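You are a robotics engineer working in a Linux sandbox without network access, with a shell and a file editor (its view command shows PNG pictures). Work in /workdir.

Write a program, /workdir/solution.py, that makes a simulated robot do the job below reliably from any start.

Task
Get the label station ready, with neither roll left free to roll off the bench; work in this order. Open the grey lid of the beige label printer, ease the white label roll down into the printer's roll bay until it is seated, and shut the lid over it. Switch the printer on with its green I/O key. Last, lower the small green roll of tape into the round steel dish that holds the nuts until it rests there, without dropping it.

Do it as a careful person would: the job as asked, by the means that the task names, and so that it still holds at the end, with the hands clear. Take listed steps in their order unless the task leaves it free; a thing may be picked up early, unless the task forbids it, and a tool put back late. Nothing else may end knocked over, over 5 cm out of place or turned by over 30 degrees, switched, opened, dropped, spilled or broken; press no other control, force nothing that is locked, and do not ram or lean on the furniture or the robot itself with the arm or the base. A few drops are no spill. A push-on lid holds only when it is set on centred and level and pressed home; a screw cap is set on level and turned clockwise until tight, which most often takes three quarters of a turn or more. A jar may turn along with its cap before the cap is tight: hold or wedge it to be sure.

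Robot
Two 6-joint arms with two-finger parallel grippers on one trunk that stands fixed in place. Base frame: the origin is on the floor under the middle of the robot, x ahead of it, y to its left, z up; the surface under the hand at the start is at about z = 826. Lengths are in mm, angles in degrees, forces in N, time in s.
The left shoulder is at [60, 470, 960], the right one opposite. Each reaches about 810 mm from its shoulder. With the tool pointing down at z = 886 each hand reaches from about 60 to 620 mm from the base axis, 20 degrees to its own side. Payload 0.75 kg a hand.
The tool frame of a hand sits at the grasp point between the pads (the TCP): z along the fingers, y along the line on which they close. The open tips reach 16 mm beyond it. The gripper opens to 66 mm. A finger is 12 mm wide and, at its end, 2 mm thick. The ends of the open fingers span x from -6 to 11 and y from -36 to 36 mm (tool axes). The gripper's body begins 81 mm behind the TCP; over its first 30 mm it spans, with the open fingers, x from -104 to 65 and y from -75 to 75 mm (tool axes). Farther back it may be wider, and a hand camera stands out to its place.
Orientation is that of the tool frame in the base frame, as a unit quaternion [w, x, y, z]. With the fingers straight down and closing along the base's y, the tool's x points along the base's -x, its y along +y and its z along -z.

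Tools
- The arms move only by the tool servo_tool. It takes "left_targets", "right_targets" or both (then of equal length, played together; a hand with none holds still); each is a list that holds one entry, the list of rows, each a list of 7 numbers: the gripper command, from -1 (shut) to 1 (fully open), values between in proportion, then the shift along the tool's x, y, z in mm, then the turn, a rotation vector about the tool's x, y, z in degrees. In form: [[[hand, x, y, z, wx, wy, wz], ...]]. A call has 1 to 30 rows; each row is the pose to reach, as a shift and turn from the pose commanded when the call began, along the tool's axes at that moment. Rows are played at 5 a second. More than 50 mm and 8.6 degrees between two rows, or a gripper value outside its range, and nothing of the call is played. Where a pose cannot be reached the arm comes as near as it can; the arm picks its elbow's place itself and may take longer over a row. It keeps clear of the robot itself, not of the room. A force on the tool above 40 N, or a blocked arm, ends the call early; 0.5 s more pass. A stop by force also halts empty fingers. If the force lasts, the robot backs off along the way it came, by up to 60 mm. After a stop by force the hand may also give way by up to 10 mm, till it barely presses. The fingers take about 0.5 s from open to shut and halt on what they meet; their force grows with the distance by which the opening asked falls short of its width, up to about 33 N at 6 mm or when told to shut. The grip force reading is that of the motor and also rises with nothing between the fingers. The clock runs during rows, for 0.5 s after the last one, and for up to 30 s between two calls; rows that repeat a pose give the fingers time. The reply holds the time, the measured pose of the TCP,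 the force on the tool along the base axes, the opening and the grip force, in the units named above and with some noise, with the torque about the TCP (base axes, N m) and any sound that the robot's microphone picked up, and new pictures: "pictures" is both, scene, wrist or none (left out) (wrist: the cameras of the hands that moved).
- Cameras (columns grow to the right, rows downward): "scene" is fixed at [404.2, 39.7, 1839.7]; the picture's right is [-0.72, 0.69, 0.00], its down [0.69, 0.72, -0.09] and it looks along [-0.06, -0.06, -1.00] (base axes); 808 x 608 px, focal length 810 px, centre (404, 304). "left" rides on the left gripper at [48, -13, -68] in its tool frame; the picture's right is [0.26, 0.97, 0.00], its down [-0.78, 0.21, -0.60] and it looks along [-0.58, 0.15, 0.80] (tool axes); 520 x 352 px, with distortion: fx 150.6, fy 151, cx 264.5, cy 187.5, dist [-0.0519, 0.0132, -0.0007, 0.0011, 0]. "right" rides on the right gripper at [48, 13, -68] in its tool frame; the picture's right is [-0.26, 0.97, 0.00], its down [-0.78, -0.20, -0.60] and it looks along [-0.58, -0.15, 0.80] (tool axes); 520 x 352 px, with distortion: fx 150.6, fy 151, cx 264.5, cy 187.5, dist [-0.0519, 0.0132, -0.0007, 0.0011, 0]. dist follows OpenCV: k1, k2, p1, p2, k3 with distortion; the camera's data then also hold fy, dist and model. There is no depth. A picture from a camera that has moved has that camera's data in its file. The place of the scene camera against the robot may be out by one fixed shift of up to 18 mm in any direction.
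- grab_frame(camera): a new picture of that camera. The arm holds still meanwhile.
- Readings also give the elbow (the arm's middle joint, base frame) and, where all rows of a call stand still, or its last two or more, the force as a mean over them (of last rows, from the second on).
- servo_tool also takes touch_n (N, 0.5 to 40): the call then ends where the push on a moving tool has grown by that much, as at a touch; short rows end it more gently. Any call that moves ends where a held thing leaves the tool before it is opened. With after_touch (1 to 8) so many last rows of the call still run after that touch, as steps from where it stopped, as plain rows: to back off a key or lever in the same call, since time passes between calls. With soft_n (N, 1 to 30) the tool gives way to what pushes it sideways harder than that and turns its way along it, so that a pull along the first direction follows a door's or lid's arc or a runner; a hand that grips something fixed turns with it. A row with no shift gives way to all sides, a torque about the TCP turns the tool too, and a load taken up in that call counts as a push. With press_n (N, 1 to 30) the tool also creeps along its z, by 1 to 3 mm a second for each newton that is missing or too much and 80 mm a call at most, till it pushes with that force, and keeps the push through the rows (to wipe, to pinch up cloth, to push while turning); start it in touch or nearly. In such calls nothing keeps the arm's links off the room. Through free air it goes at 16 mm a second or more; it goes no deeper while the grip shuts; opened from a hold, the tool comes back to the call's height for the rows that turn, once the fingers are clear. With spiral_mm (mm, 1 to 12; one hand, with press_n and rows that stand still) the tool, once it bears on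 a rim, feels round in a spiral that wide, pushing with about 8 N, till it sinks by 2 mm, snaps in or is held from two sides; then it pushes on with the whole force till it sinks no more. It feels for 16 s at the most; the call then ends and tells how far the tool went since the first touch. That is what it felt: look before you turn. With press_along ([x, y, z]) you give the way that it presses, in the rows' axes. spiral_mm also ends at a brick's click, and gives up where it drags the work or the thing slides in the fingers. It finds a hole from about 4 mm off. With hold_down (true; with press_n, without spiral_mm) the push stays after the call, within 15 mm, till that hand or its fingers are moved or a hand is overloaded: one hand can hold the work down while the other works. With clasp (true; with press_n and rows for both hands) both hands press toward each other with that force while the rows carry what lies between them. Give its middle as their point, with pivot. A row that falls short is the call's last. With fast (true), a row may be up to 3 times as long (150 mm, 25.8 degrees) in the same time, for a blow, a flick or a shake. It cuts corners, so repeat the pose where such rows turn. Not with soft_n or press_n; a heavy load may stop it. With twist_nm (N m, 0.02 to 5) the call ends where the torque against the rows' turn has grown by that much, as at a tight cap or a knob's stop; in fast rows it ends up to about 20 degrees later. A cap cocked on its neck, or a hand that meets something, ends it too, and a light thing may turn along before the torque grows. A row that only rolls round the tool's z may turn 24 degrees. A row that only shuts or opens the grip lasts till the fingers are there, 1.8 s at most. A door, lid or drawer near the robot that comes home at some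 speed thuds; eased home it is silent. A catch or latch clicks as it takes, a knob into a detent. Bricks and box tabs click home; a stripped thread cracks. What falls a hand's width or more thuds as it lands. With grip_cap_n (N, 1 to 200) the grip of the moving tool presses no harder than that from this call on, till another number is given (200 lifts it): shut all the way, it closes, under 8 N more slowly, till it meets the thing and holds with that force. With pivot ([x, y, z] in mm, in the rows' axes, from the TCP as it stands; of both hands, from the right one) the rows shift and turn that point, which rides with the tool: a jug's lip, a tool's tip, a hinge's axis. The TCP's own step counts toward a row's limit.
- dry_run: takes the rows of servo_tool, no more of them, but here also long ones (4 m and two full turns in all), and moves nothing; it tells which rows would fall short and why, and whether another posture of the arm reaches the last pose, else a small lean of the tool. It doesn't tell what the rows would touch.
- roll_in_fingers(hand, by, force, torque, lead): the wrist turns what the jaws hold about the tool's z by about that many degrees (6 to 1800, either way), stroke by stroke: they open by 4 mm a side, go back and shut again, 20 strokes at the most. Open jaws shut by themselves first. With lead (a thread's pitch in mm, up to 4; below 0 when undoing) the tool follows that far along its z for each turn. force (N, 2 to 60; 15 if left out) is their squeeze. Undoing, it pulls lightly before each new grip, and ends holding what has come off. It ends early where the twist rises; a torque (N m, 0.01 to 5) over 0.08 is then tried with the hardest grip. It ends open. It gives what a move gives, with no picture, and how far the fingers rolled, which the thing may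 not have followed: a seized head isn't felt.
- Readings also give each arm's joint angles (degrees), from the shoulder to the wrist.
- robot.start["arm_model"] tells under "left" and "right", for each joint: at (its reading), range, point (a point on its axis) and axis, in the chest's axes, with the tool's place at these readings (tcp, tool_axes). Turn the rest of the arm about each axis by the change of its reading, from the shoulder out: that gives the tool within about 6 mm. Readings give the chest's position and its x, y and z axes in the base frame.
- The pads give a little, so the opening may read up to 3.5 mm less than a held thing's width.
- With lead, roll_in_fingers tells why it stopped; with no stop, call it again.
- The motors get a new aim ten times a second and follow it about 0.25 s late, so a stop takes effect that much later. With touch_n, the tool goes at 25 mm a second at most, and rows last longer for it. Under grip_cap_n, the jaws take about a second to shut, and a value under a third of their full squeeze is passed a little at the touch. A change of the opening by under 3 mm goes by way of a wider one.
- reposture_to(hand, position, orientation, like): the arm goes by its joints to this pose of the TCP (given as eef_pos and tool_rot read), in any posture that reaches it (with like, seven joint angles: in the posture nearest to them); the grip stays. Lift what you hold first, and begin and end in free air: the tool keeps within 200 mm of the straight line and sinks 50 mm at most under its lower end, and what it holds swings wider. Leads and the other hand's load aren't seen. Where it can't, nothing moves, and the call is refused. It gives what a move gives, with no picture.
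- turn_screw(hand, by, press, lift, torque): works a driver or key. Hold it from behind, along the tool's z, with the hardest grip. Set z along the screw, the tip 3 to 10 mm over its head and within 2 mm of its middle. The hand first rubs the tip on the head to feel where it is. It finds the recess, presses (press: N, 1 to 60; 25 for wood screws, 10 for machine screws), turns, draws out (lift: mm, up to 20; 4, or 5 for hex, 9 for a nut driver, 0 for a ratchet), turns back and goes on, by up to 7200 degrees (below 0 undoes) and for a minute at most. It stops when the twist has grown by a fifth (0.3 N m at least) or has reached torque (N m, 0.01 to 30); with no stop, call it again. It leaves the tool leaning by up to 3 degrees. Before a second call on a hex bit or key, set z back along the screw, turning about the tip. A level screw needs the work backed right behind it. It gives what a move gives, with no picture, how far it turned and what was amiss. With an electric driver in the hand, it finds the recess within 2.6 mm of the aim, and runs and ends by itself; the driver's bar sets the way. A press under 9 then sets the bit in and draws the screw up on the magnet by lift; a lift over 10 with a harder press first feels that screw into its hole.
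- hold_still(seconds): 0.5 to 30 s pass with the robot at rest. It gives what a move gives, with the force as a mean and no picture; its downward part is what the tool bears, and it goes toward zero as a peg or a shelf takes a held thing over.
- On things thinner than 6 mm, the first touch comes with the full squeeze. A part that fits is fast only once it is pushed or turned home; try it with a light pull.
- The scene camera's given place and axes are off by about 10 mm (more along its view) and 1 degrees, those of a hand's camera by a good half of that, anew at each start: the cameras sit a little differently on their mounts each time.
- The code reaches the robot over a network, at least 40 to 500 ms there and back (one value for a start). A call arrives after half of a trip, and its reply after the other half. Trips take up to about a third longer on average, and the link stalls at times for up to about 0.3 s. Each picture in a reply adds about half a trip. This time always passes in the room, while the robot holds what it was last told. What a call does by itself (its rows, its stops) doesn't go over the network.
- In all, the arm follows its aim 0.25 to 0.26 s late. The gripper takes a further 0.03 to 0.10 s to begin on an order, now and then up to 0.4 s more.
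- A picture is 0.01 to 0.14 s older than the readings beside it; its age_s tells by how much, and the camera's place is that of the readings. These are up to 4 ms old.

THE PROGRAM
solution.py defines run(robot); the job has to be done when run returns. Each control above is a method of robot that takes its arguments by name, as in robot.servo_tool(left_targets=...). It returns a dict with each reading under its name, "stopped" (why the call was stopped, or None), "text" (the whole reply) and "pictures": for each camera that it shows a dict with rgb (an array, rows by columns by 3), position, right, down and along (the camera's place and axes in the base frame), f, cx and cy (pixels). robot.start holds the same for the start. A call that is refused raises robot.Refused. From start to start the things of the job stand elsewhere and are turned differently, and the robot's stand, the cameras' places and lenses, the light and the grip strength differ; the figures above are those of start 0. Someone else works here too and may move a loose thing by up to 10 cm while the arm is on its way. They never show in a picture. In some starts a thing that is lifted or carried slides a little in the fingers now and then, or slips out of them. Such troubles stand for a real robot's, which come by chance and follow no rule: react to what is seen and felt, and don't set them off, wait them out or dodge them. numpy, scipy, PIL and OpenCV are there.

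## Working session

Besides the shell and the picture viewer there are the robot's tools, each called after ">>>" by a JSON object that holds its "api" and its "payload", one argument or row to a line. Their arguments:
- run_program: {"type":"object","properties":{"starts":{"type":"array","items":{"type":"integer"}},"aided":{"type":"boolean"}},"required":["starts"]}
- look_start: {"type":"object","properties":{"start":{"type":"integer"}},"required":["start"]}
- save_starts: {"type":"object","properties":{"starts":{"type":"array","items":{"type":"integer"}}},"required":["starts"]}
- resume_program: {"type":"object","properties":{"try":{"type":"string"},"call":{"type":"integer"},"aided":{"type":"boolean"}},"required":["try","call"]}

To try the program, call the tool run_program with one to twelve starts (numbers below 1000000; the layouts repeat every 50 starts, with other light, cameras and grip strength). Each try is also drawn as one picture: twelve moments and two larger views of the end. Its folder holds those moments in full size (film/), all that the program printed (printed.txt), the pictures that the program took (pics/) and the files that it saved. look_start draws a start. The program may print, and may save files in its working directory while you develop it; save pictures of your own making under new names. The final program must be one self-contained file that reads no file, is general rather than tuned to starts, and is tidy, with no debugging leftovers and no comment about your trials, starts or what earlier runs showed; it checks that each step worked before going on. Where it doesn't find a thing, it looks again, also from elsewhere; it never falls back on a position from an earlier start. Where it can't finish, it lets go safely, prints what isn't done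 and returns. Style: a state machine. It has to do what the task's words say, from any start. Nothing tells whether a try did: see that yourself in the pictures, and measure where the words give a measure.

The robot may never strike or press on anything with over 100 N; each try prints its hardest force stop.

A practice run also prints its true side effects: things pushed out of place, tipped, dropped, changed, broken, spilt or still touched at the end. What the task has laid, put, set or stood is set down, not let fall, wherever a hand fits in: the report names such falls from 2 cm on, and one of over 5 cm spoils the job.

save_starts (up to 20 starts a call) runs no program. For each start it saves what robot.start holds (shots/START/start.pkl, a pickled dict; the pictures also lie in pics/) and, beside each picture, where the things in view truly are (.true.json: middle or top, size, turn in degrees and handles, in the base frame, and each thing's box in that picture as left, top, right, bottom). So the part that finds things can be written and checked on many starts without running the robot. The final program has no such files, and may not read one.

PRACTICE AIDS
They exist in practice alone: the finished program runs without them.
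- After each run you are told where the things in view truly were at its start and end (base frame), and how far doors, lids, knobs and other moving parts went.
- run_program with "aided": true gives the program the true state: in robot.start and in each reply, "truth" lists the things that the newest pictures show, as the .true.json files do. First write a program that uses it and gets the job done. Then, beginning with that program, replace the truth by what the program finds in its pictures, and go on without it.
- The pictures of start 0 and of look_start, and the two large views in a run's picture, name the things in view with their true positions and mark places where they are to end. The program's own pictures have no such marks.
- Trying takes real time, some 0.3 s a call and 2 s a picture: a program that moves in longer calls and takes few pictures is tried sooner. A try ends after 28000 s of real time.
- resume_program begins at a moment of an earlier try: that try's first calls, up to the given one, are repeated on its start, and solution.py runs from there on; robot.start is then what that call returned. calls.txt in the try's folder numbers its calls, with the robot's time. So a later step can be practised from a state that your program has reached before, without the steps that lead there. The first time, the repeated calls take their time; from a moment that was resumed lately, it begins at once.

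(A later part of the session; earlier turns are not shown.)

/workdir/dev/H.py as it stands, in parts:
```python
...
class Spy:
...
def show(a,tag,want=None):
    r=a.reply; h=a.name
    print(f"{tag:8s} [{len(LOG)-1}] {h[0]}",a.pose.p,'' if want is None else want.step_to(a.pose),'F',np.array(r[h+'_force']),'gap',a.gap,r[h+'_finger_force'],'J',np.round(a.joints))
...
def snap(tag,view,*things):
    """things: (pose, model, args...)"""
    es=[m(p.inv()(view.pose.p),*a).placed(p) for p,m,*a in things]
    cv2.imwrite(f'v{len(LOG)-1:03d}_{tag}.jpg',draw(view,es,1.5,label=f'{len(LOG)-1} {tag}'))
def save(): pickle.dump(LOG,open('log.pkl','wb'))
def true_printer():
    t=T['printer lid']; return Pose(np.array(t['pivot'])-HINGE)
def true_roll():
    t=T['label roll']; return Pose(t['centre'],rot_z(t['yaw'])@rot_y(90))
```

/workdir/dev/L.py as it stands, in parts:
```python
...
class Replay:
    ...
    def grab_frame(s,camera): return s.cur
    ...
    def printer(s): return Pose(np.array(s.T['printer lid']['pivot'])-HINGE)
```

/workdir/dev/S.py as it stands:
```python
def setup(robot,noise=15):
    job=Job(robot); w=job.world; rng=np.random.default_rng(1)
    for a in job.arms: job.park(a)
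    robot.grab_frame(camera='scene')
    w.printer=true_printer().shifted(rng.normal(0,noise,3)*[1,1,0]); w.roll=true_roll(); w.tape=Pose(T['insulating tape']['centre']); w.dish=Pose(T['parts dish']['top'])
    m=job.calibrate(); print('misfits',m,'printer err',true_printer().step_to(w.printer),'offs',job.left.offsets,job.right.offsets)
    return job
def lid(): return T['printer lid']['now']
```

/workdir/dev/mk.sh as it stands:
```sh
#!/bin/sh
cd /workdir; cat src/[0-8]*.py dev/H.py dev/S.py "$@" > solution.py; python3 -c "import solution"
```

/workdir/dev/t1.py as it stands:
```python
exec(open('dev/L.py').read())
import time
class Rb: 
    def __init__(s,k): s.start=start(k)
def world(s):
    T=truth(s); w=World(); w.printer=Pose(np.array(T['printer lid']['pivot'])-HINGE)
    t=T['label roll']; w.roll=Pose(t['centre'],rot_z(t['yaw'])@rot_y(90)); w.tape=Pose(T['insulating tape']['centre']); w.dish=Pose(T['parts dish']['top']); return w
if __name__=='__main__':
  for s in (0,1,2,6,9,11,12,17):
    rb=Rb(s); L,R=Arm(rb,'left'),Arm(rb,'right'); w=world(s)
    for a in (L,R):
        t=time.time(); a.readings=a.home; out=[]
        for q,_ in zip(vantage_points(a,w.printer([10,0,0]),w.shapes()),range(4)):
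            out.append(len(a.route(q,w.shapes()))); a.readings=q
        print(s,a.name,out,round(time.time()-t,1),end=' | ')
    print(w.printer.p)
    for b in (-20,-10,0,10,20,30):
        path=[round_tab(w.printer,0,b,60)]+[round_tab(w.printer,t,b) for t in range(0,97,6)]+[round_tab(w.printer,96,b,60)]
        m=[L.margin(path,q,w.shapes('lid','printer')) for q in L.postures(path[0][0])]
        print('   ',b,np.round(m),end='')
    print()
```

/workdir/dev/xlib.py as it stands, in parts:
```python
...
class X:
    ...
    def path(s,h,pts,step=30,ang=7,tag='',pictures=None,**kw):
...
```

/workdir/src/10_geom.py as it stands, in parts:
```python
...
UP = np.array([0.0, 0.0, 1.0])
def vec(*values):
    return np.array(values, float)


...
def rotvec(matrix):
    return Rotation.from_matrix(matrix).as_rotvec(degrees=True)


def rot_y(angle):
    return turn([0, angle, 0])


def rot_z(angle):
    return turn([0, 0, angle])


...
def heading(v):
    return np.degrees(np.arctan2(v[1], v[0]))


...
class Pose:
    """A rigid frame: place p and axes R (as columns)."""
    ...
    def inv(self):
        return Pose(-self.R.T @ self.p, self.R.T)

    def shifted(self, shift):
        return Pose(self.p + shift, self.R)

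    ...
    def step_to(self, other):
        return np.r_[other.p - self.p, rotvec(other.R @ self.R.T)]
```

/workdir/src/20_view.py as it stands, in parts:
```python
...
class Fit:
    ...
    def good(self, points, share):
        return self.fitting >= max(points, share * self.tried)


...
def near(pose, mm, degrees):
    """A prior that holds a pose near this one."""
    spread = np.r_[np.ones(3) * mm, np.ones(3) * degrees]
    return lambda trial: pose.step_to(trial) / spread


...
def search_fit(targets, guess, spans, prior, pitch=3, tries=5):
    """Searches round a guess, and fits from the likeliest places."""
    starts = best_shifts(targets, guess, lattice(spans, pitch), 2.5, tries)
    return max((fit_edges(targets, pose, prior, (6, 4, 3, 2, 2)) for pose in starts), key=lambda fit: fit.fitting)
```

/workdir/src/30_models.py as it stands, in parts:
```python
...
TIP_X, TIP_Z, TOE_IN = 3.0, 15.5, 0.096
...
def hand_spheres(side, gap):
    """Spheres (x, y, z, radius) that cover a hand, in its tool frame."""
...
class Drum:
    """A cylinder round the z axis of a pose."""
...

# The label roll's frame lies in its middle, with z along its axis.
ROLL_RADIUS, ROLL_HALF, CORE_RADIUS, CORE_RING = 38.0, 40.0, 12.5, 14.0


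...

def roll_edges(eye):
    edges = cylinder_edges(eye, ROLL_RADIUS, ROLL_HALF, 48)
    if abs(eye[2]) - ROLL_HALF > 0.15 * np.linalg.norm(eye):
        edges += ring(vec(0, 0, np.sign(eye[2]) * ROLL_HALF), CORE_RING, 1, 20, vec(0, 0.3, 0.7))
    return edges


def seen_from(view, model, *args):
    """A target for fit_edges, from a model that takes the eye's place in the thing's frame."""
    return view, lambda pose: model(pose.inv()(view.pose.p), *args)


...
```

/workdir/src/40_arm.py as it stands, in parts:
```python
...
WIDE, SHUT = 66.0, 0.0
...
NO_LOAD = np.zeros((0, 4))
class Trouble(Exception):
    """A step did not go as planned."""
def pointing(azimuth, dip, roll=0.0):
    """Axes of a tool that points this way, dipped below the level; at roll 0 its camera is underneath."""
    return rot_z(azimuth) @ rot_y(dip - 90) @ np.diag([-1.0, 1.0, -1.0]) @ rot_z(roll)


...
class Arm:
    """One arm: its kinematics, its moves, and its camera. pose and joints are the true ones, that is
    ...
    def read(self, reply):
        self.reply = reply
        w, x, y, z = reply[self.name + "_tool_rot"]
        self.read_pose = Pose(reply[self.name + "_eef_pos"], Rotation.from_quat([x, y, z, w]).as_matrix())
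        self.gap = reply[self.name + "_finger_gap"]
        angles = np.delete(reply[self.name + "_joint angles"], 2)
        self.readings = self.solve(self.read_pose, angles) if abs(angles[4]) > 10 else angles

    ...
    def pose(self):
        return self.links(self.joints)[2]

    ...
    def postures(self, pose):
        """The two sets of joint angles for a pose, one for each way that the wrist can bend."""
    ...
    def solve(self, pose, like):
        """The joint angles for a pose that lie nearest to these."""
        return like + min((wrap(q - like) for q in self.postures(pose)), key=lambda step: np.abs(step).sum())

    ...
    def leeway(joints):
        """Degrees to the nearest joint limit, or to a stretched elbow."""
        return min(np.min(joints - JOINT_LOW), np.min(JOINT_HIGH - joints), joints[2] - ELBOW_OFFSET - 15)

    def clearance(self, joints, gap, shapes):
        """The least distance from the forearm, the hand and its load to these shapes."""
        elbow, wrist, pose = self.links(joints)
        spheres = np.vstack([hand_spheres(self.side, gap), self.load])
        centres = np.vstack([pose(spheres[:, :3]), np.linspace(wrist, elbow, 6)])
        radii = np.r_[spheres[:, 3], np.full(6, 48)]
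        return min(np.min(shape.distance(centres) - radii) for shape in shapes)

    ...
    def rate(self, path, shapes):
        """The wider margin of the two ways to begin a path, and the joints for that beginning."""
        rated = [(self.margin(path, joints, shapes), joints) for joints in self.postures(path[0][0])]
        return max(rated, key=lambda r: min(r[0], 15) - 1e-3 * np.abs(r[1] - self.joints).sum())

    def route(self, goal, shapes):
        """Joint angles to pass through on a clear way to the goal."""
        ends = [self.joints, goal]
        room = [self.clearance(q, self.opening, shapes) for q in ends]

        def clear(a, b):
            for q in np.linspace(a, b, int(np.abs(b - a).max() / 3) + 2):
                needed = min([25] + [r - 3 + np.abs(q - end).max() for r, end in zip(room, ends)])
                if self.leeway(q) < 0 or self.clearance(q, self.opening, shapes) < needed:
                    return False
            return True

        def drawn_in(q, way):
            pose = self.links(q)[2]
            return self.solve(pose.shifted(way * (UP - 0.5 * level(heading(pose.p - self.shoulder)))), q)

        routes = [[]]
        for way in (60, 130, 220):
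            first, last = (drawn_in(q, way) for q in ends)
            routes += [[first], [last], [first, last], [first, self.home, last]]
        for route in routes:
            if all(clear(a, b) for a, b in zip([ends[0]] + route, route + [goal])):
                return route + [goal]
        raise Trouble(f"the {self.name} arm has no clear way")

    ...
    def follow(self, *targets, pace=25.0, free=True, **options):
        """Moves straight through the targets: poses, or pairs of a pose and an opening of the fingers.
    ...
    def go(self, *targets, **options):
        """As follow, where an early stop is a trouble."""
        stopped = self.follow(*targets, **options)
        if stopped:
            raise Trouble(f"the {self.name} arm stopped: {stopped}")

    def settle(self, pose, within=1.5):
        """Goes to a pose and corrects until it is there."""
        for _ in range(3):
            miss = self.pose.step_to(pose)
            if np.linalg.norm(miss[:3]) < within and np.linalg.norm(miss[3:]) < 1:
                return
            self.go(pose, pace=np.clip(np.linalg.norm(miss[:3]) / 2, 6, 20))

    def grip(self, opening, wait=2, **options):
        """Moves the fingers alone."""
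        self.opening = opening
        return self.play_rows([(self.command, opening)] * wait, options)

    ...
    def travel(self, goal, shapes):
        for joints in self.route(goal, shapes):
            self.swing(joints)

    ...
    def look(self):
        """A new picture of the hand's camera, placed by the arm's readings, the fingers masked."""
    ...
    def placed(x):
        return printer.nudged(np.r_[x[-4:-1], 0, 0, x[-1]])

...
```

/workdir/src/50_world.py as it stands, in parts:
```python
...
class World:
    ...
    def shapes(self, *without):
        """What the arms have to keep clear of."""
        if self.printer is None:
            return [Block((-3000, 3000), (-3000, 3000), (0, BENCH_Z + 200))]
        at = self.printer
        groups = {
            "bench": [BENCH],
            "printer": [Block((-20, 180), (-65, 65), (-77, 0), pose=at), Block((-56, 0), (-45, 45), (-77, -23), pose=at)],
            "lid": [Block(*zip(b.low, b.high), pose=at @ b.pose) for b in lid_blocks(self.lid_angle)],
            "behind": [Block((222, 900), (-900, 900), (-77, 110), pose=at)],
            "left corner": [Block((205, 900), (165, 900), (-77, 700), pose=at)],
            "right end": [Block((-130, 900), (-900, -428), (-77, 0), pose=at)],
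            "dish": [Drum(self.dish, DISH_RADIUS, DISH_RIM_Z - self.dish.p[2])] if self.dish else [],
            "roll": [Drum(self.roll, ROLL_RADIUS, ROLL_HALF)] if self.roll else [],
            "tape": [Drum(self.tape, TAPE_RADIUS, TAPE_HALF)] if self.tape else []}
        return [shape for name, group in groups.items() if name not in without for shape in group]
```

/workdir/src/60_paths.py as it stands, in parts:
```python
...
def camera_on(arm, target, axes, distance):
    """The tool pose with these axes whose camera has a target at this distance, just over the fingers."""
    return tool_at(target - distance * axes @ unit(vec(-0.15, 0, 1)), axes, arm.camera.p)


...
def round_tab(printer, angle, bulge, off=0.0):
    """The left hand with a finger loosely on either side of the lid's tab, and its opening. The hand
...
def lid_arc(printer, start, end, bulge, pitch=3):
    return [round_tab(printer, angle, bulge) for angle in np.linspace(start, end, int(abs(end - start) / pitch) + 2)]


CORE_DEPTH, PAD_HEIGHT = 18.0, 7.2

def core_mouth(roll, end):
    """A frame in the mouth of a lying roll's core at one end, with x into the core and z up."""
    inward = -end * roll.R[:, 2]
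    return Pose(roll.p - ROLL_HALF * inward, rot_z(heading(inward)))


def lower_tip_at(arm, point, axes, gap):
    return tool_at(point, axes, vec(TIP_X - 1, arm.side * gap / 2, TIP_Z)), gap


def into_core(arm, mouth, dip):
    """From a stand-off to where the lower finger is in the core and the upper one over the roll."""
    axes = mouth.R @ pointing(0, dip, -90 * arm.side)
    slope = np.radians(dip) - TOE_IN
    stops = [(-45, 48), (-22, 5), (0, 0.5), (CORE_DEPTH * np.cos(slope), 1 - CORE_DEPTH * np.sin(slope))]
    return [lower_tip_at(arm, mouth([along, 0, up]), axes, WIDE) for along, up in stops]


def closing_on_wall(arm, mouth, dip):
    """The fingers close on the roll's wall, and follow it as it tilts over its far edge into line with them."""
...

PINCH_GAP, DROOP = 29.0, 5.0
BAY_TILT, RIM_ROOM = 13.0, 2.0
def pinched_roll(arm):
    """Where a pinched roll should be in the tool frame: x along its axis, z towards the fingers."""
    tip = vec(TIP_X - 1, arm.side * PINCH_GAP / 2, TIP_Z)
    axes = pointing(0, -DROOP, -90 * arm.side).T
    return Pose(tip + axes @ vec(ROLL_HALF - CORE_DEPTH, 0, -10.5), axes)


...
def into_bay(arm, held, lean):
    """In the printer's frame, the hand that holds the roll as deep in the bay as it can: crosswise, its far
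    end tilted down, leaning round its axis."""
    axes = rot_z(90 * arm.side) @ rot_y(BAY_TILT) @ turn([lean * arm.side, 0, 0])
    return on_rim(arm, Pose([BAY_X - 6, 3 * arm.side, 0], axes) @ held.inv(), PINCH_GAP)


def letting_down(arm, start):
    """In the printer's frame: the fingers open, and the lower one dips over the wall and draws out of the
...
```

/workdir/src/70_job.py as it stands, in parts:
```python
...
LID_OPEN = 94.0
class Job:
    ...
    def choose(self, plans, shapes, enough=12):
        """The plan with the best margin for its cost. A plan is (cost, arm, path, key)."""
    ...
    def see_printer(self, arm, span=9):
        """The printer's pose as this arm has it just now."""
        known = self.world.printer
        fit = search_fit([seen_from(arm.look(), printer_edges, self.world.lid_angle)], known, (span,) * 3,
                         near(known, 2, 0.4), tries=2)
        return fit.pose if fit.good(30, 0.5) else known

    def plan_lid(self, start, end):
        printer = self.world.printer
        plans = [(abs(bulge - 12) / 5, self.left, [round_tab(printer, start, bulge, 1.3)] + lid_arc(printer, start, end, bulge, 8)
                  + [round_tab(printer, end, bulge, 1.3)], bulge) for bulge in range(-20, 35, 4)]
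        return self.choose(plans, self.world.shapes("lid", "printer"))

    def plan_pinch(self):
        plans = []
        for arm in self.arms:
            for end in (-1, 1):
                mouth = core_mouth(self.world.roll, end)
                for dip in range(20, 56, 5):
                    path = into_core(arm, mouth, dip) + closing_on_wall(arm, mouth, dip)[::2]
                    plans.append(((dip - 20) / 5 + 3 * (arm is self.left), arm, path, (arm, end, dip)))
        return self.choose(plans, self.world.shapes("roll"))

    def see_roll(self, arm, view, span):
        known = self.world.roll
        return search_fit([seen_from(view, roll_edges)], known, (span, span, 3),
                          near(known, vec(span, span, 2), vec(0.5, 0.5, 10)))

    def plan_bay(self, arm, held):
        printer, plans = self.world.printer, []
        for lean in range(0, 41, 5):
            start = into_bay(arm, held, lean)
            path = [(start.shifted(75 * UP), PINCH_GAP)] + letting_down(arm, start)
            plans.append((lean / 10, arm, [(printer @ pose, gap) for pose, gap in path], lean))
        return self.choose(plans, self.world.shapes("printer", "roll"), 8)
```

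```bash
cd /workdir && cat > dev/t4.py <<'E'
__name__='x'
exec(open('dev/t1.py').read())
for s in (0,1,2,6,11,12):
    rb=Rb(s); a=Arm(rb,'right'); w=world(s); w.lid_angle=92; held=pinched_roll(a); print(w.printer.p)
    st=into_bay(a,held,15); path=[(st.shifted(75*UP),29)]+letting_down(a,st)
    q=min(a.postures(w.printer@path[0][0]),key=lambda q:abs(q[5]))
    for p,g in [path[k] for k in (0,1,6,8,9,11)]:
            q=a.solve(w.printer@p,q); print('   ',np.round(p(vec(2,a.side*g/2,15.5))),g,np.round(q),round(a.leeway(q)),[round(a.clearance(q,g,[sh])) for sh in w.shapes('printer','roll','tape','right end','left corner')])
E
python3 dev/t4.py
```

```text
[405.  45. 903.]
    [100. -16.  94.] 29 [ 33.  42.  68. -86. -55.  -4.] 28 [124, 36, 88, 50, 84]
    [100. -16.  19.] 29.0 [ 33.  49.  70. -80. -56. -15.] 21 [49, 34, 110, 50, 12]
    [100. -19.   0.] 56.0 [  36.   47.   59. -116.  -51.    3.] 23 [68, 19, 97, 46, 43]
    [100. -23.  -6.] 66.0 [  40.   53.   41. -142.  -61.   28.] 15 [68, 9, 77, 46, 59]
    [100. -26.  -8.] 66.0 [  41.   61.   22. -153.  -73.   39.] -4 [66, 8, 71, 46, 65]
    [100. -40.   1.] 66.0 [  40.   55.   32. -152.  -70.   36.] 5 [75, 12, 72, 46, 66]
[305. 145. 903.]
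    [100. -16.  94.] 29 [ 49.  40.  72. -77. -41.  -9.] 30 [124, 36, 88, 50, 84]
    [100. -16.  19.] 29.0 [ 49.  47.  74. -67. -44. -22.] 23 [49, 34, 110, 50, 12]
    [100. -19.   0.] 56.0 [  51.   46.   61. -117.  -38.   11.] 24 [68, 19, 97, 46, 43]
    [100. -23.  -6.] 66.0 [  54.   54.   38. -149.  -54.   43.] 11 [68, 9, 77, 46, 59]
    [100. -26.  -8.] 66.0 [  55.   67.   11. -159.  -73.   54.] -15 [65, 11, 75, 49, 63]
    [100. -40.   1.] 66.0 [  54.   59.   25. -158.  -67.   51.] -1 [75, 12, 72, 46, 66]
[355.  95. 903.]
    [100. -16.  94.] 29 [ 41.  40.  72. -81. -48.  -7.] 30 [124, 36, 88, 50, 84]
    [100. -16.  19.] 29.0 [ 41.  47.  74. -73. -50. -19.] 23 [49, 34, 110, 50, 12]
    [100. -19.   0.] 56.0 [  44.   46.   62. -115.  -44.    5.] 24 [68, 19, 97, 46, 43]
    [100. -23.  -6.] 66.0 [  47.   52.   43. -145.  -56.   34.] 16 [68, 9, 77, 46, 59]
    [100. -26.  -8.] 66.0 [  48.   61.   23. -155.  -70.   45.] -4 [66, 8, 71, 46, 65]
    [100. -40.   1.] 66.0 [  47.   54.   33. -154.  -66.   42.] 7 [75, 12, 72, 46, 66]
[355. 145. 903.]
    [100. -16.  94.] 29 [ 45.  47.  57. -86. -44.   2.] 23 [124, 36, 88, 50, 84]
    [100. -16.  19.] 29.0 [ 45.  54.  60. -77. -45. -11.] 16 [49, 34, 110, 50, 12]
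    [100. -19.   0.] 56.0 [  47.   55.   43. -124.  -45.   19.] 15 [68, 19, 97, 46, 43]
    [100. -23.  -6.] 66.0 [  50.   68.   11. -151.  -67.   47.] -15 [65, 22, 90, 55, 52]
    [100. -26.  -8.] 66.0 [  51.   67.   11. -157.  -73.   50.] -15 [59, 35, 101, 67, 51]
    [100. -40.   1.] 66.0 [  50.   66.   11. -157.  -75.   50.] -15 [70, 35, 95, 62, 54]
[405.  95. 903.]
    [100. -16.  94.] 29 [ 37.  49.  55. -89. -51.   4.] 21 [124, 36, 88, 50, 84]
    [100. -16.  19.] 29.0 [ 37.  55.  58. -82. -51.  -8.] 15 [49, 34, 110, 50, 12]
    [100. -19.   0.] 56.0 [  40.   56.   42. -122.  -51.   15.] 14 [68, 19, 97, 46, 43]
    [100. -23.  -6.] 66.0 [  43.   68.   11. -148.  -70.   41.] -15 [66, 21, 88, 55, 54]
    [100. -26.  -8.] 66.0 [  45.   67.   11. -155.  -76.   44.] -15 [60, 34, 98, 68, 54]
    [100. -40.   1.] 66.0 [  44.   66.   11. -154.  -77.   44.] -15 [70, 33, 93, 62, 57]
[405. 145. 903.]
    [100. -16.  94.] 29 [ 41.  59.  34. -98. -47.  17.] 8 [124, 36, 88, 50, 84]
    [100. -16.  19.] 29.0 [ 41.  64.  39. -89. -47.   4.] 6 [49, 34, 110, 50, 12]
    [100. -19.   0.] 56.0 [  44.   72.   11. -132.  -58.   32.] -15 [67, 30, 107, 54, 41]
    [100. -23.  -6.] 66.0 [  46.   69.   11. -149.  -68.   43.] -15 [60, 53, 120, 78, 43]
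    [100. -26.  -8.] 66.0 [  48.   68.   11. -156.  -74.   47.] -15 [54, 66, 130, 90, 44]
    [100. -40.   1.] 66.0 [  47.   67.   11. -156.  -75.   46.] -15 [63, 66, 127, 85, 45]
```

```bash
cd /workdir
python3 - <<'E'
s=open('/workdir/src/70_job.py').read()
i=s.index('    def plan_pinch'); j=s.index('    def see_roll')
s=s[:i]+'''    def plan_pinch(self, arm, roll):
        plans = []
        for end in (-1, 1):
            mouth = core_mouth(roll, end)
            for dip in range(20, 56, 5):
                path = into_core(arm, mouth, dip) + closing_on_wall(arm, mouth, dip)[::2]
                plans.append(((dip - 20) / 5, arm, path, (end, dip)))
        return self.choose(plans, self.world.shapes("roll"))

'''+s[j:]
open('/workdir/src/70_job.py','w').write(s)
E
cat > dev/t3.py <<'E'
__name__='x'
exec(open('dev/t1.py').read())
for s in range(20):
    job=Job.__new__(Job); rb=Rb(s); job.left,job.right=job.arms=[Arm(rb,'left'),Arm(rb,'right')]; job.world=w=world(s); w.lid_angle=92
    for a in job.arms: a.readings=a.home
    print(s,w.printer.p[:2],w.roll.p[:2],round(heading(w.roll.R[:,2]))%180,end=' ')
    for a in job.arms:
      row=''
      for yaw in range(0,180,10):
        try:
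            q,(end,dip)=job.plan_pinch(a,Pose(w.roll.p,rot_z(yaw)@rot_y(90))); row+=str((dip-20)//5)
        except Trouble as e: row+='.'
      try: q,(end,dip)=job.plan_pinch(a,w.roll)
      except Trouble: dip=None
      print(a.name,row,dip,end='  ')
    print()
E
python3 dev/t3.py
```

```text
0 [405.  45.] [345. -96.] 64 left 0.........76600000 None  right 000000000000010000 20  
1 [305. 145.] [237. -71.] 86 left 04.425665310000000 40  right 000000011133442000 25  
2 [355.  95.] [330. -30.] 100 left 003..........12000 None  right 000000000001367000 20  
3 [355.  95.] [295. -93.] 119 left 0...57...666000000 20  right 000000000000000000 20  
4 [305. 145.] [259. -82.] 164 left 0..543566561000000 20  right 000001224432111000 20  
5 [355.  95.] [302. -61.] 110 left 00........77700000 55  right 000000001110011000 20  
6 [355. 145.] [326. -22.] 159 left 00077......7720000 20  right 000000000000137000 20  
7 [405.  45.] [ 397. -234.] 156 left ..........0..0.... None  right 000124677531000000 20  
8 [355. 145.] [ 285. -104.] 87 left 0...21143000000000 20  right 000000135555220000 45  
9 [355.  45.] [ 354. -152.] 15 left ............540000 None  right 000000011110122000 20  
10 [405.  95.] [350. -60.] 166 left 00........77100000 20  right 000000000000011000 20  
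11 [405.  95.] [391. -76.] 13 left 0..........7661000 None  right 000000011101170000 20  
12 [405. 145.] [343. -84.] 120 left 0....2566320000000 20  right 000000012321110000 25  
13 [305. 145.] [276. -38.] 144 left 006667....77710000 20  right 000000000011114000 25  
14 [355.  95.] [ 304. -169.] 43 left ......11200000000. None  right 000011366654200000 25  
15 [355.  45.] [ 353. -132.] 13 left ............664000 None  right 000000000001522000 20  
16 [405. 145.] [339. -29.] 95 left 002.7...7751100000 50  right 000000000001111000 20  
17 [305.  95.] [236. -65.] 95 left 00.7....7777100000 55  right 000000002333311000 35  
18 [355.  45.] [ 285. -162.] 3 left ........5450000000 None  right 000000001111000000 20  
19 [405.  95.] [ 353. -167.] 111 left .......1300550000. 45  right 000012466664100000 40  
```

```bash
cd /workdir && python3 - <<'E'
s=open('src/30_models.py').read()
s=s.replace('''# The label roll's frame lies in its middle, with z along its axis.
ROLL_RADIUS, ROLL_HALF, CORE_RADIUS, CORE_RING = 38.0, 40.0, 12.5, 14.0
''','''# The label roll's frame lies in its middle, with x along its axis.
ROLL_RADIUS, ROLL_HALF, CORE_RING = 38.0, 40.0, 14.0
LYING, END_FOR_END = Pose(R=rot_y(90)), Pose(R=rot_z(180))
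''')
s=s.replace('''def roll_edges(eye):
    edges =''','''def roll_edges(eye):
    eye = LYING.inv()(eye)
    edges =''').replace('''vec(0, 0.3, 0.7))
    return edges
''','''vec(0, 0.3, 0.7))
    return edges.placed(LYING)
''')
open('src/30_models.py','w').write(s)
s=open('src/50_world.py').read()
s=s.replace("Drum(self.roll, ROLL","Drum(self.roll @ LYING, ROLL")
open('src/50_world.py','w').write(s)
s=open('src/60_paths.py').read()
i=s.index('def core_mouth'); j=s.index('def lower_tip_at')
s=s[:i]+s[j:]
i=s.index('def into_core'); j=s.index('PINCH_GAP, DROOP')
s=s[:i]+'''def into_core(arm, roll, dip):
    """From a stand-off to where the lower finger is in a lying roll's core and the upper one over it."""
    axes = roll.R @ pointing(0, dip, -90 * arm.side)
    slope = np.radians(dip) - TOE_IN
    stops = [(-45, 48), (-20, 5), (0, 0.5), (CORE_DEPTH * np.cos(slope), 1 - CORE_DEPTH * np.sin(slope))]
    return [lower_tip_at(arm, roll([along - ROLL_HALF, 0, up]), axes, WIDE) for along, up in stops]


def closing_on_wall(arm, roll, dip):
    """The fingers close on the roll's wall, and follow it as it tilts over its far edge into line with them."""
    axes = roll.R @ pointing(0, dip, -90 * arm.side)
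    edge, path = vec(ROLL_HALF, 0, -ROLL_RADIUS), []
    for tilt in np.linspace(0, dip, 5):
        slope = np.radians(dip - tilt) - TOE_IN
        tip = vec(CORE_DEPTH * np.cos(slope) - ROLL_HALF, 0, min(PAD_HEIGHT - CORE_DEPTH * np.sin(slope), 10))
        gap = (ROLL_RADIUS - tip[2]) / np.cos(np.radians(dip - tilt))
        path.append(lower_tip_at(arm, roll(edge + rot_y(tilt) @ (tip - edge)), axes, gap - (1 if tilt else -2)))
    return path


'''+s[j:]
open('src/60_paths.py','w').write(s)
s=open('src/70_job.py').read()
i=s.index('    def plan_pinch'); j=s.index('    def plan_bay')
s=s[:i]+'''    def plan_pinch(self, arm, roll, steepest=55):
        plans = [((dip - 20) / 5, arm, into_core(arm, way, dip) + closing_on_wall(arm, way, dip)[::2], (way, dip))
                 for way in (roll, roll @ END_FOR_END) for dip in range(20, steepest + 1, 5)]
        return self.choose(plans, self.world.shapes("roll"))

    def see_roll(self, arm, known, span):
        view = arm.look()
        fit = search_fit([seen_from(view, roll_edges)], known, (span, span, 3),
                         near(known, vec(span, span, 2), vec(0.5, 0.5, span / 2)))
        snap('roll', view, (fit.pose, roll_edges)); print('   roll fit', fit.fitting, fit.tried, 'vs true', roll_err(fit.pose))
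        if not fit.good(25, 0.55):
            raise Trouble("the label roll is not where it was")
        return Pose(fit.pose.p, rot_z(heading(fit.pose.R[:, 0])))

    def see_held_roll(self, arm):
        view, known = arm.look(), arm.pose @ pinched_roll(arm)
        fit = search_fit([seen_from(view, roll_edges)], known, (6, 6, 6), near(known, 5, 5))
        snap('held', view, (fit.pose, roll_edges)); print('   held fit', fit.fitting, fit.tried, 'vs true', roll_err(fit.pose), 'vs nominal', (known.inv() @ fit.pose).p, rotvec(known.R.T @ fit.pose.R))
        return arm.pose.inv() @ fit.pose

    def pinch_roll(self, arm):
        world = self.world
        joints, (roll, dip) = self.plan_pinch(arm, world.roll)
        print('pinch', arm.name, 'az', heading(roll.R[:, 0]), 'dip', dip, joints)
        arm.grip(WIDE, wait=1)
        arm.travel(joints, world.shapes())
        roll = self.see_roll(arm, roll, 24)
        arm.go(*into_core(arm, roll, dip)[:2], pace=15)
        roll = self.see_roll(arm, roll, 6)
        path = into_core(arm, roll, dip)
        arm.settle(path[1][0])
        arm.go(*path[2:], pace=5, free=False); show(arm, 'inserted', path[-1][0]); arm.look(); print('   roll', roll_err(roll))
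        path = closing_on_wall(arm, roll, dip)
        arm.follow(*path, pace=5, free=False); show(arm, 'closed', path[-1][0]); arm.look(); print('   roll', roll_err(roll))
        arm.grip(SHUT); show(arm, 'gripped')
        arm.go(arm.pose.shifted(30 * UP), pace=8, free=False); show(arm, 'lifted')
        world.roll = None
        held = self.see_held_roll(arm)
        arm.load = np.array([[*held([x, 0, 0]), 44] for x in (-20, 20)])
        return held

'''+s[j:]
open('src/70_job.py','w').write(s)
s=open('dev/H.py').read()
s=s.replace("rot_z(t['yaw'])@rot_y(90))","rot_z(t['yaw']))")
s+='''def roll_err(p):
    t=T['label roll']; a=p.R[:,0]
    return f"{p.p-t['centre']} yaw {(heading(a)-t['yaw']+90)%180-90:.1f} tilt {np.degrees(np.arcsin(-a[2])):.1f}/{t.get('tilt')}"
'''
open('dev/H.py','w').write(s)
s=open('dev/t1.py').read()
s=s.replace("rot_z(t['yaw'])@rot_y(90))","rot_z(t['yaw']))")
open('dev/t1.py','w').write(s)
E
cat >> dev/S.py <<'E'
def open_lid(job):
    w=job.world; L=job.left
    q,b=job.plan_lid(0,LID_OPEN)
    L.grip(28,wait=1); L.travel(q,w.shapes()); P=job.see_printer(L)
    L.go(round_tab(P,0,b),pace=8); L.settle(round_tab(P,0,b)[0])
    L.follow(*lid_arc(P,0,LID_OPEN,b)[1:],pace=12,free=False); L.go(round_tab(P,LID_OPEN,b,1.3),pace=12); w.lid_angle=92
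def rel_roll():
    t=T['label roll']; return f"roll {true_printer().inv()(t['centre'])} yaw {t['yaw']} tilt {t['tilt']}"
E
cat > dev/e11.py <<'E'
def run(robot):
  robot=Spy(robot)
  try:
    job=setup(robot); w=job.world; L,R=job.arms
    open_lid(job); robot.grab_frame(camera='scene'); w.roll=true_roll()
    held=job.pinch_roll(L)
    q,lean=job.plan_bay(L,held); print('lean',lean,q)
    L.travel(q,w.shapes()); show(L,'over')
    # observer
    p=camera_on(R,w.printer([80,0,10]),pointing(50,35,0),230)
    try: R.travel(R.rate([(p,66)],w.shapes())[1],w.shapes())
    except Trouble as e: print(e)
    held=job.see_held_roll(L); P=job.see_printer(L); print('local',true_printer().step_to(P))
    st=into_bay(L,held,lean)
    L.go(P@st.shifted(50*UP),pace=10); L.settle(P@st.shifted(50*UP)); R.look(); print(rel_roll())
    L.follow(P@st,pace=5,free=False); show(L,'low',P@st); L.look(); R.look(); print(rel_roll())
    for p,g in letting_down(L,st)[1:]:
        if L.opening==0: L.opening=24
        L.follow((P@p,g),pace=4,free=False); R.look(); show(L,'let',P@p); print('      ',rel_roll())
    L.go(L.pose.shifted([0,20,40])); L.look(); R.look(); print(rel_roll())
  finally: save()
E
dev/mk.sh dev/e11.py
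```

```text
(no output)
```

>>> {"api": "run_program", "payload": {
  "starts": [4],
  "aided": true
}}

```text
start 4: the program crashed; ended at 95 s after 46 calls; force stops 0; side effects: label roll is still touched; picture: runs/013_start4/film.png
truly, at the start (base frame, mm): printer lid middle [407.0, 145.0, 928.0], turned to -0.0 degrees (shut 0.0, open 105.0); label roll middle [259.0, -82.0, 864.0], turned -16.0 degrees; printer power key middle [305.0, 185.0, 901.0], slid to -0.0 (shut 0.0, open 2.0); insulating tape middle [241.0, -190.0, 835.0], turned -90.0 degrees; parts dish top [440.0, -60.0, 840.0], turned -90.0 degrees; print key middle [305.0, 105.0, 901.0], slid to -0.0 (shut 0.0, open 2.0); scale power key middle [272.0, -510.0, 869.0], slid to -0.0 (shut 0.0, open 2.0); tare key middle [272.0, -550.0, 869.0], slid to -0.0 (shut 0.0, open 2.0); parts scale middle [375.0, -435.0, 863.0], turned -90.0 degrees; label printer middle [367.0, 145.0, 864.0], turned -90.0 degrees; label printer plug middle [535.0, 313.0, 906.0], turned 0.0 degrees; label printer cord middle [509.0, 237.0, 836.0]; nut middle [432.0, -30.0, 844.0], turned -21.0 degrees; barcode scanner middle [588.0, 10.0, 922.0], turned -90.0 degrees; nut middle [410.0, -72.0, 844.0], turned 25.0 degrees; nut middle [438.0, -63.0, 844.0], turned 2.0 degrees
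truly, at the end (base frame, mm): printer lid middle [513.0, 145.0, 980.0], turned to 92.2 degrees (shut 0.0, open 105.0); label roll middle [272.0, -80.0, 894.0], turned -14.0 degrees; printer's roll bay top [408.0, 145.0, 838.0], turned -90.0 degrees; printer power key middle [305.0, 185.0, 901.0], slid to -0.0 (shut 0.0, open 2.0); insulating tape middle [241.0, -190.0, 835.0], turned -90.0 degrees; parts dish top [440.0, -60.0, 840.0], turned -90.0 degrees; nut middle [410.0, -72.0, 844.0], turned 25.0 degrees; print key middle [305.0, 105.0, 901.0], slid to -0.0 (shut 0.0, open 2.0); nut middle [432.0, -30.0, 844.0], turned -21.0 degrees; nut middle [438.0, -63.0, 844.0], turned 2.0 degrees; steel parts dish middle [440.0, -60.0, 847.0], turned -90.0 degrees; nut middle [444.0, -91.0, 844.0], turned -90.0 degrees; nut middle [466.0, -76.0, 844.0], turned -67.0 degrees; nut middle [470.0, -49.0, 844.0], turned -44.0 degrees; label printer middle [367.0, 145.0, 864.0], turned -90.0 degrees; scale power key middle [272.0, -510.0, 869.0], slid to -0.0 (shut 0.0, open 2.0)
truly, parts that move: printer lid turns from 0 (shut) to 105 (open) degrees: -0 at the start, -0 to 92.9 on the way, 92.2 at the end; printer power key slides from 0 (shut) to 2 (open) mm: -0 at the start, -0 to -0 on the way, -0 at the end; print key slides from 0 (shut) to 2 (open) mm: -0 at the start, -0 to -0 on the way, -0 at the end; scale power key slides from 0 (shut) to 2 (open) mm: -0 at the start, -0 to -0 on the way, -0 at the end; tare key slides from 0 (shut) to 2 (open) mm: -0 at the start, -0 to -0 on the way, -0 at the end; come key slides from 0 (shut) to 2 (open) mm: -0 at the start, -0 to -0 on the way, -0 at the end; down key slides from 0 (shut) to 2 (open) mm: -0 at the start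, -0 to -0 on the way, -0 at the end; remote power key slides from 0 (shut) to 2 (open) mm: -0 at the start, -0 to -0 on the way, -0 at the end
misfits [2.1 1.9 0.9 1.1 1.6 0.6 2.4 1. ] printer err [ 0.7  1.7 -1.2  0.   0.  -0.1] offs [ 0.3  0.2  0.2 -1.8 -0.3 -2.4] [ 0.7  0.1 -0.2 -1.2 -1.2  0.3]
pinch left az -16.0 dip 20 [ 98.   35.7  84.7 -76.2  73.3  27. ]
   roll fit 85 91 vs true [-0.3  2.8  2. ] yaw -0.1 tilt 0.1/0
   roll fit 85 90 vs true [-0.1  2.3  1.2] yaw -0.1 tilt 0.3/0
inserted [40] l [233.3 -73.7 896.2] [-0.2  0.7 -1.8  0.1  0.3 -0.1] F [-2.2 17.   3.8] gap 65.8 0.1 J [ 91.  43.  83. -81.  66.  31.]
   roll [-1.1  0.3  1.2] yaw -0.1 tilt -0.0/3
closed   [42] l [245.5 -76.7 907. ] [-1.3  1.6 -4.1  0.4  0.5  0.1] F [-0.9  0.5 -9. ] gap 30.0 7.2 J [ 89.  42.  81. -81.  65.  28.]
   roll [-13.1   3.3  -7.8] yaw -2.1 tilt -0.0/16
gripped  [44] l [246.9 -77.  908.2]  F [-1.   0.8 -8.8] gap 29.2 19.9 J [ 89.  42.  81. -81.  65.  28.]
lifted   [45] l [247.3 -74.4 929.2]  F [  0.2   0.8 -12.5] gap 28.6 18.4 J [ 89.  40.  81. -78.  66.  24.]
   held fit 65 71 vs true [1.5 2.5 0.3] yaw 0.4 tilt 20.5/21 vs nominal [0.1 1.5 3.9] [-0.  -5.8  1.4]
Traceback (most recent call last):
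  File "solution.py", line 1090, in run
    q,lean=job.plan_bay(L,held); print('lean',lean,q)
           ~~~~~~~~~~~~^^^^^^^^
  File "solution.py", line 1026, in plan_bay
    return self.choose(plans, self.world.shapes("printer", "roll"), 8)
           ~~~~~~~~~~~^^^^^^^^^^^^^^^^^^^^^^^^^^^^^^^^^^^^^^^^^^^^^^^^
  File "solution.py", line 944, in choose
    raise Trouble("no hand can get there")
<run_path>.Trouble: no hand can get there
```

```bash
cd /workdir && R=runs/013_start4; python3 - <<'E'
import cv2,glob,numpy as np
fs=sorted(glob.glob('/workdir/runs/013_start4/v*.jpg')); ims=[cv2.imread(f) for f in fs]
ims.append(cv2.resize(cv2.imread(sorted(glob.glob('/workdir/runs/013_start4/pics/*left.png'))[-3]),(780,528)))
cv2.imwrite('/workdir/dev/c.jpg',np.vstack([np.hstack(ims[:2]),np.hstack(ims[2:4])]))
E
cat > dev/t4.py <<'E'
__name__='x'
exec(open('dev/t1.py').read())
rb=Rb(4); a=Arm(rb,'left'); w=world(4); w.lid_angle=92; held=pinched_roll(a); held=held@Pose([0,1.5,3.9],rot_y(-5.8))
st=into_bay(a,held,0); path=[(st.shifted(75*UP),29)]+letting_down(a,st)
for load in (NO_LOAD,np.array([[*held([x, 0, 0]), 44] for x in (-20, 20)])):
  a.load=load; q=min(a.postures(w.printer@path[0][0]),key=lambda q:abs(q[5]))
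  for p,g in [path[k] for k in (0,1,6,9,11)]:
    q=a.solve(w.printer@p,q); print(np.round(q),[round(a.clearance(q,g,[sh])) for sh in w.shapes('printer','roll','tape','right end')])
E
python3 dev/t4.py
```

```text
[ 17.  12. 117. -91. -68. -36.] [125, 33, 84, 51, 54, 190]
[ 17.  22. 120. -85. -69. -51.] [50, 31, 120, 50, 54, 155]
[  22.   16.  116. -102.  -55.  -32.] [68, 22, 99, 51, 64, 150]
[  31.   14.  105. -138.  -49.    5.] [66, 12, 74, 50, 70, 123]
[  29.   12.  106. -138.  -51.    5.] [75, 15, 74, 51, 66, 140]
[ 17.  12. 117. -91. -68. -36.] [101, 33, 84, 51, 54, 108]
[ 17.  22. 120. -85. -69. -51.] [26, 31, 120, 50, 54, 71]
[  22.   16.  116. -102.  -55.  -32.] [17, 22, 99, 51, 64, 72]
[  31.   14.  105. -138.  -49.    5.] [-3, 12, 74, 50, 70, 83]
[  29.   12.  106. -138.  -51.    5.] [6, 15, 74, 51, 66, 97]
```

View /workdir/dev/c.jpg

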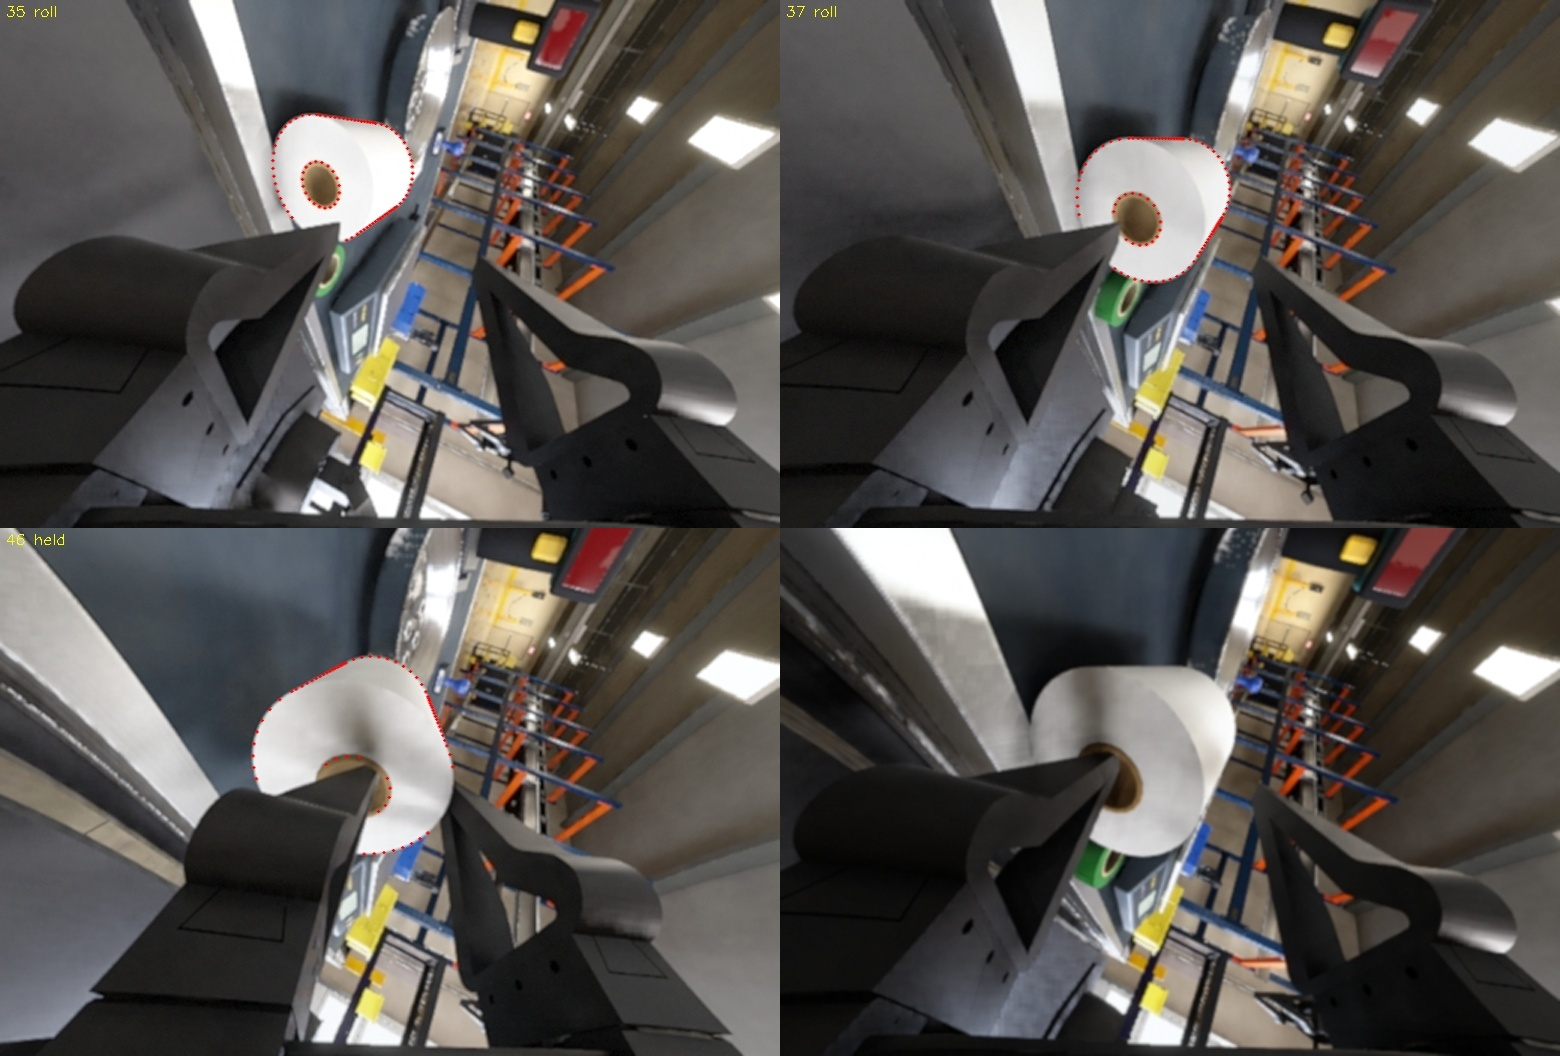

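```bash
cd /workdir && python3 - <<'E'
s=open('src/40_arm.py').read()
s=s.replace('''    def clearance(self, joints, gap, shapes):
        """The least distance from the forearm, the hand and its load to these shapes."""''','''    def clearance(self, joints, gap, shapes, load=NO_LOAD):
        """The least distance from the forearm, the hand and the spheres of a load to these shapes."""''')
s=s.replace("hand_spheres(self.side, gap), self.load])","hand_spheres(self.side, gap), load])")
s=s.replace("self.clearance(q, self.opening, shapes) for q in ends","self.clearance(q, self.gap, shapes, self.load) for q in ends")
s=s.replace("self.clearance(q, self.opening, shapes) < needed","self.clearance(q, self.gap, shapes, self.load) < needed")
open('src/40_arm.py','w').write(s)
s=open('src/60_paths.py').read()
s=s.replace("PINCH_GAP, DROOP = 29.0, 5.0","PINCH_GAP = 29.0").replace("pointing(0, -DROOP, -90 * arm.side).T","pointing(0, 0, -90 * arm.side).T").replace("CORE_DEPTH, 0, -10.5)","CORE_DEPTH, 0, -8.7)")
s=s.replace("(-20, 5), (0, 0.5), (CORE_DEPTH * np.cos(slope), 1 - CORE_DEPTH","(-20, 4), (0, 0), (CORE_DEPTH * np.cos(slope), -0.5 - CORE_DEPTH")
open('src/60_paths.py','w').write(s)
s=open('src/30_models.py').read()
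s=s.replace("38.0, 40.0, 14.0","38.0, 40.0, 14.8")
open('src/30_models.py','w').write(s)
E
dev/mk.sh dev/e11.py
```

```text
(no output)
```

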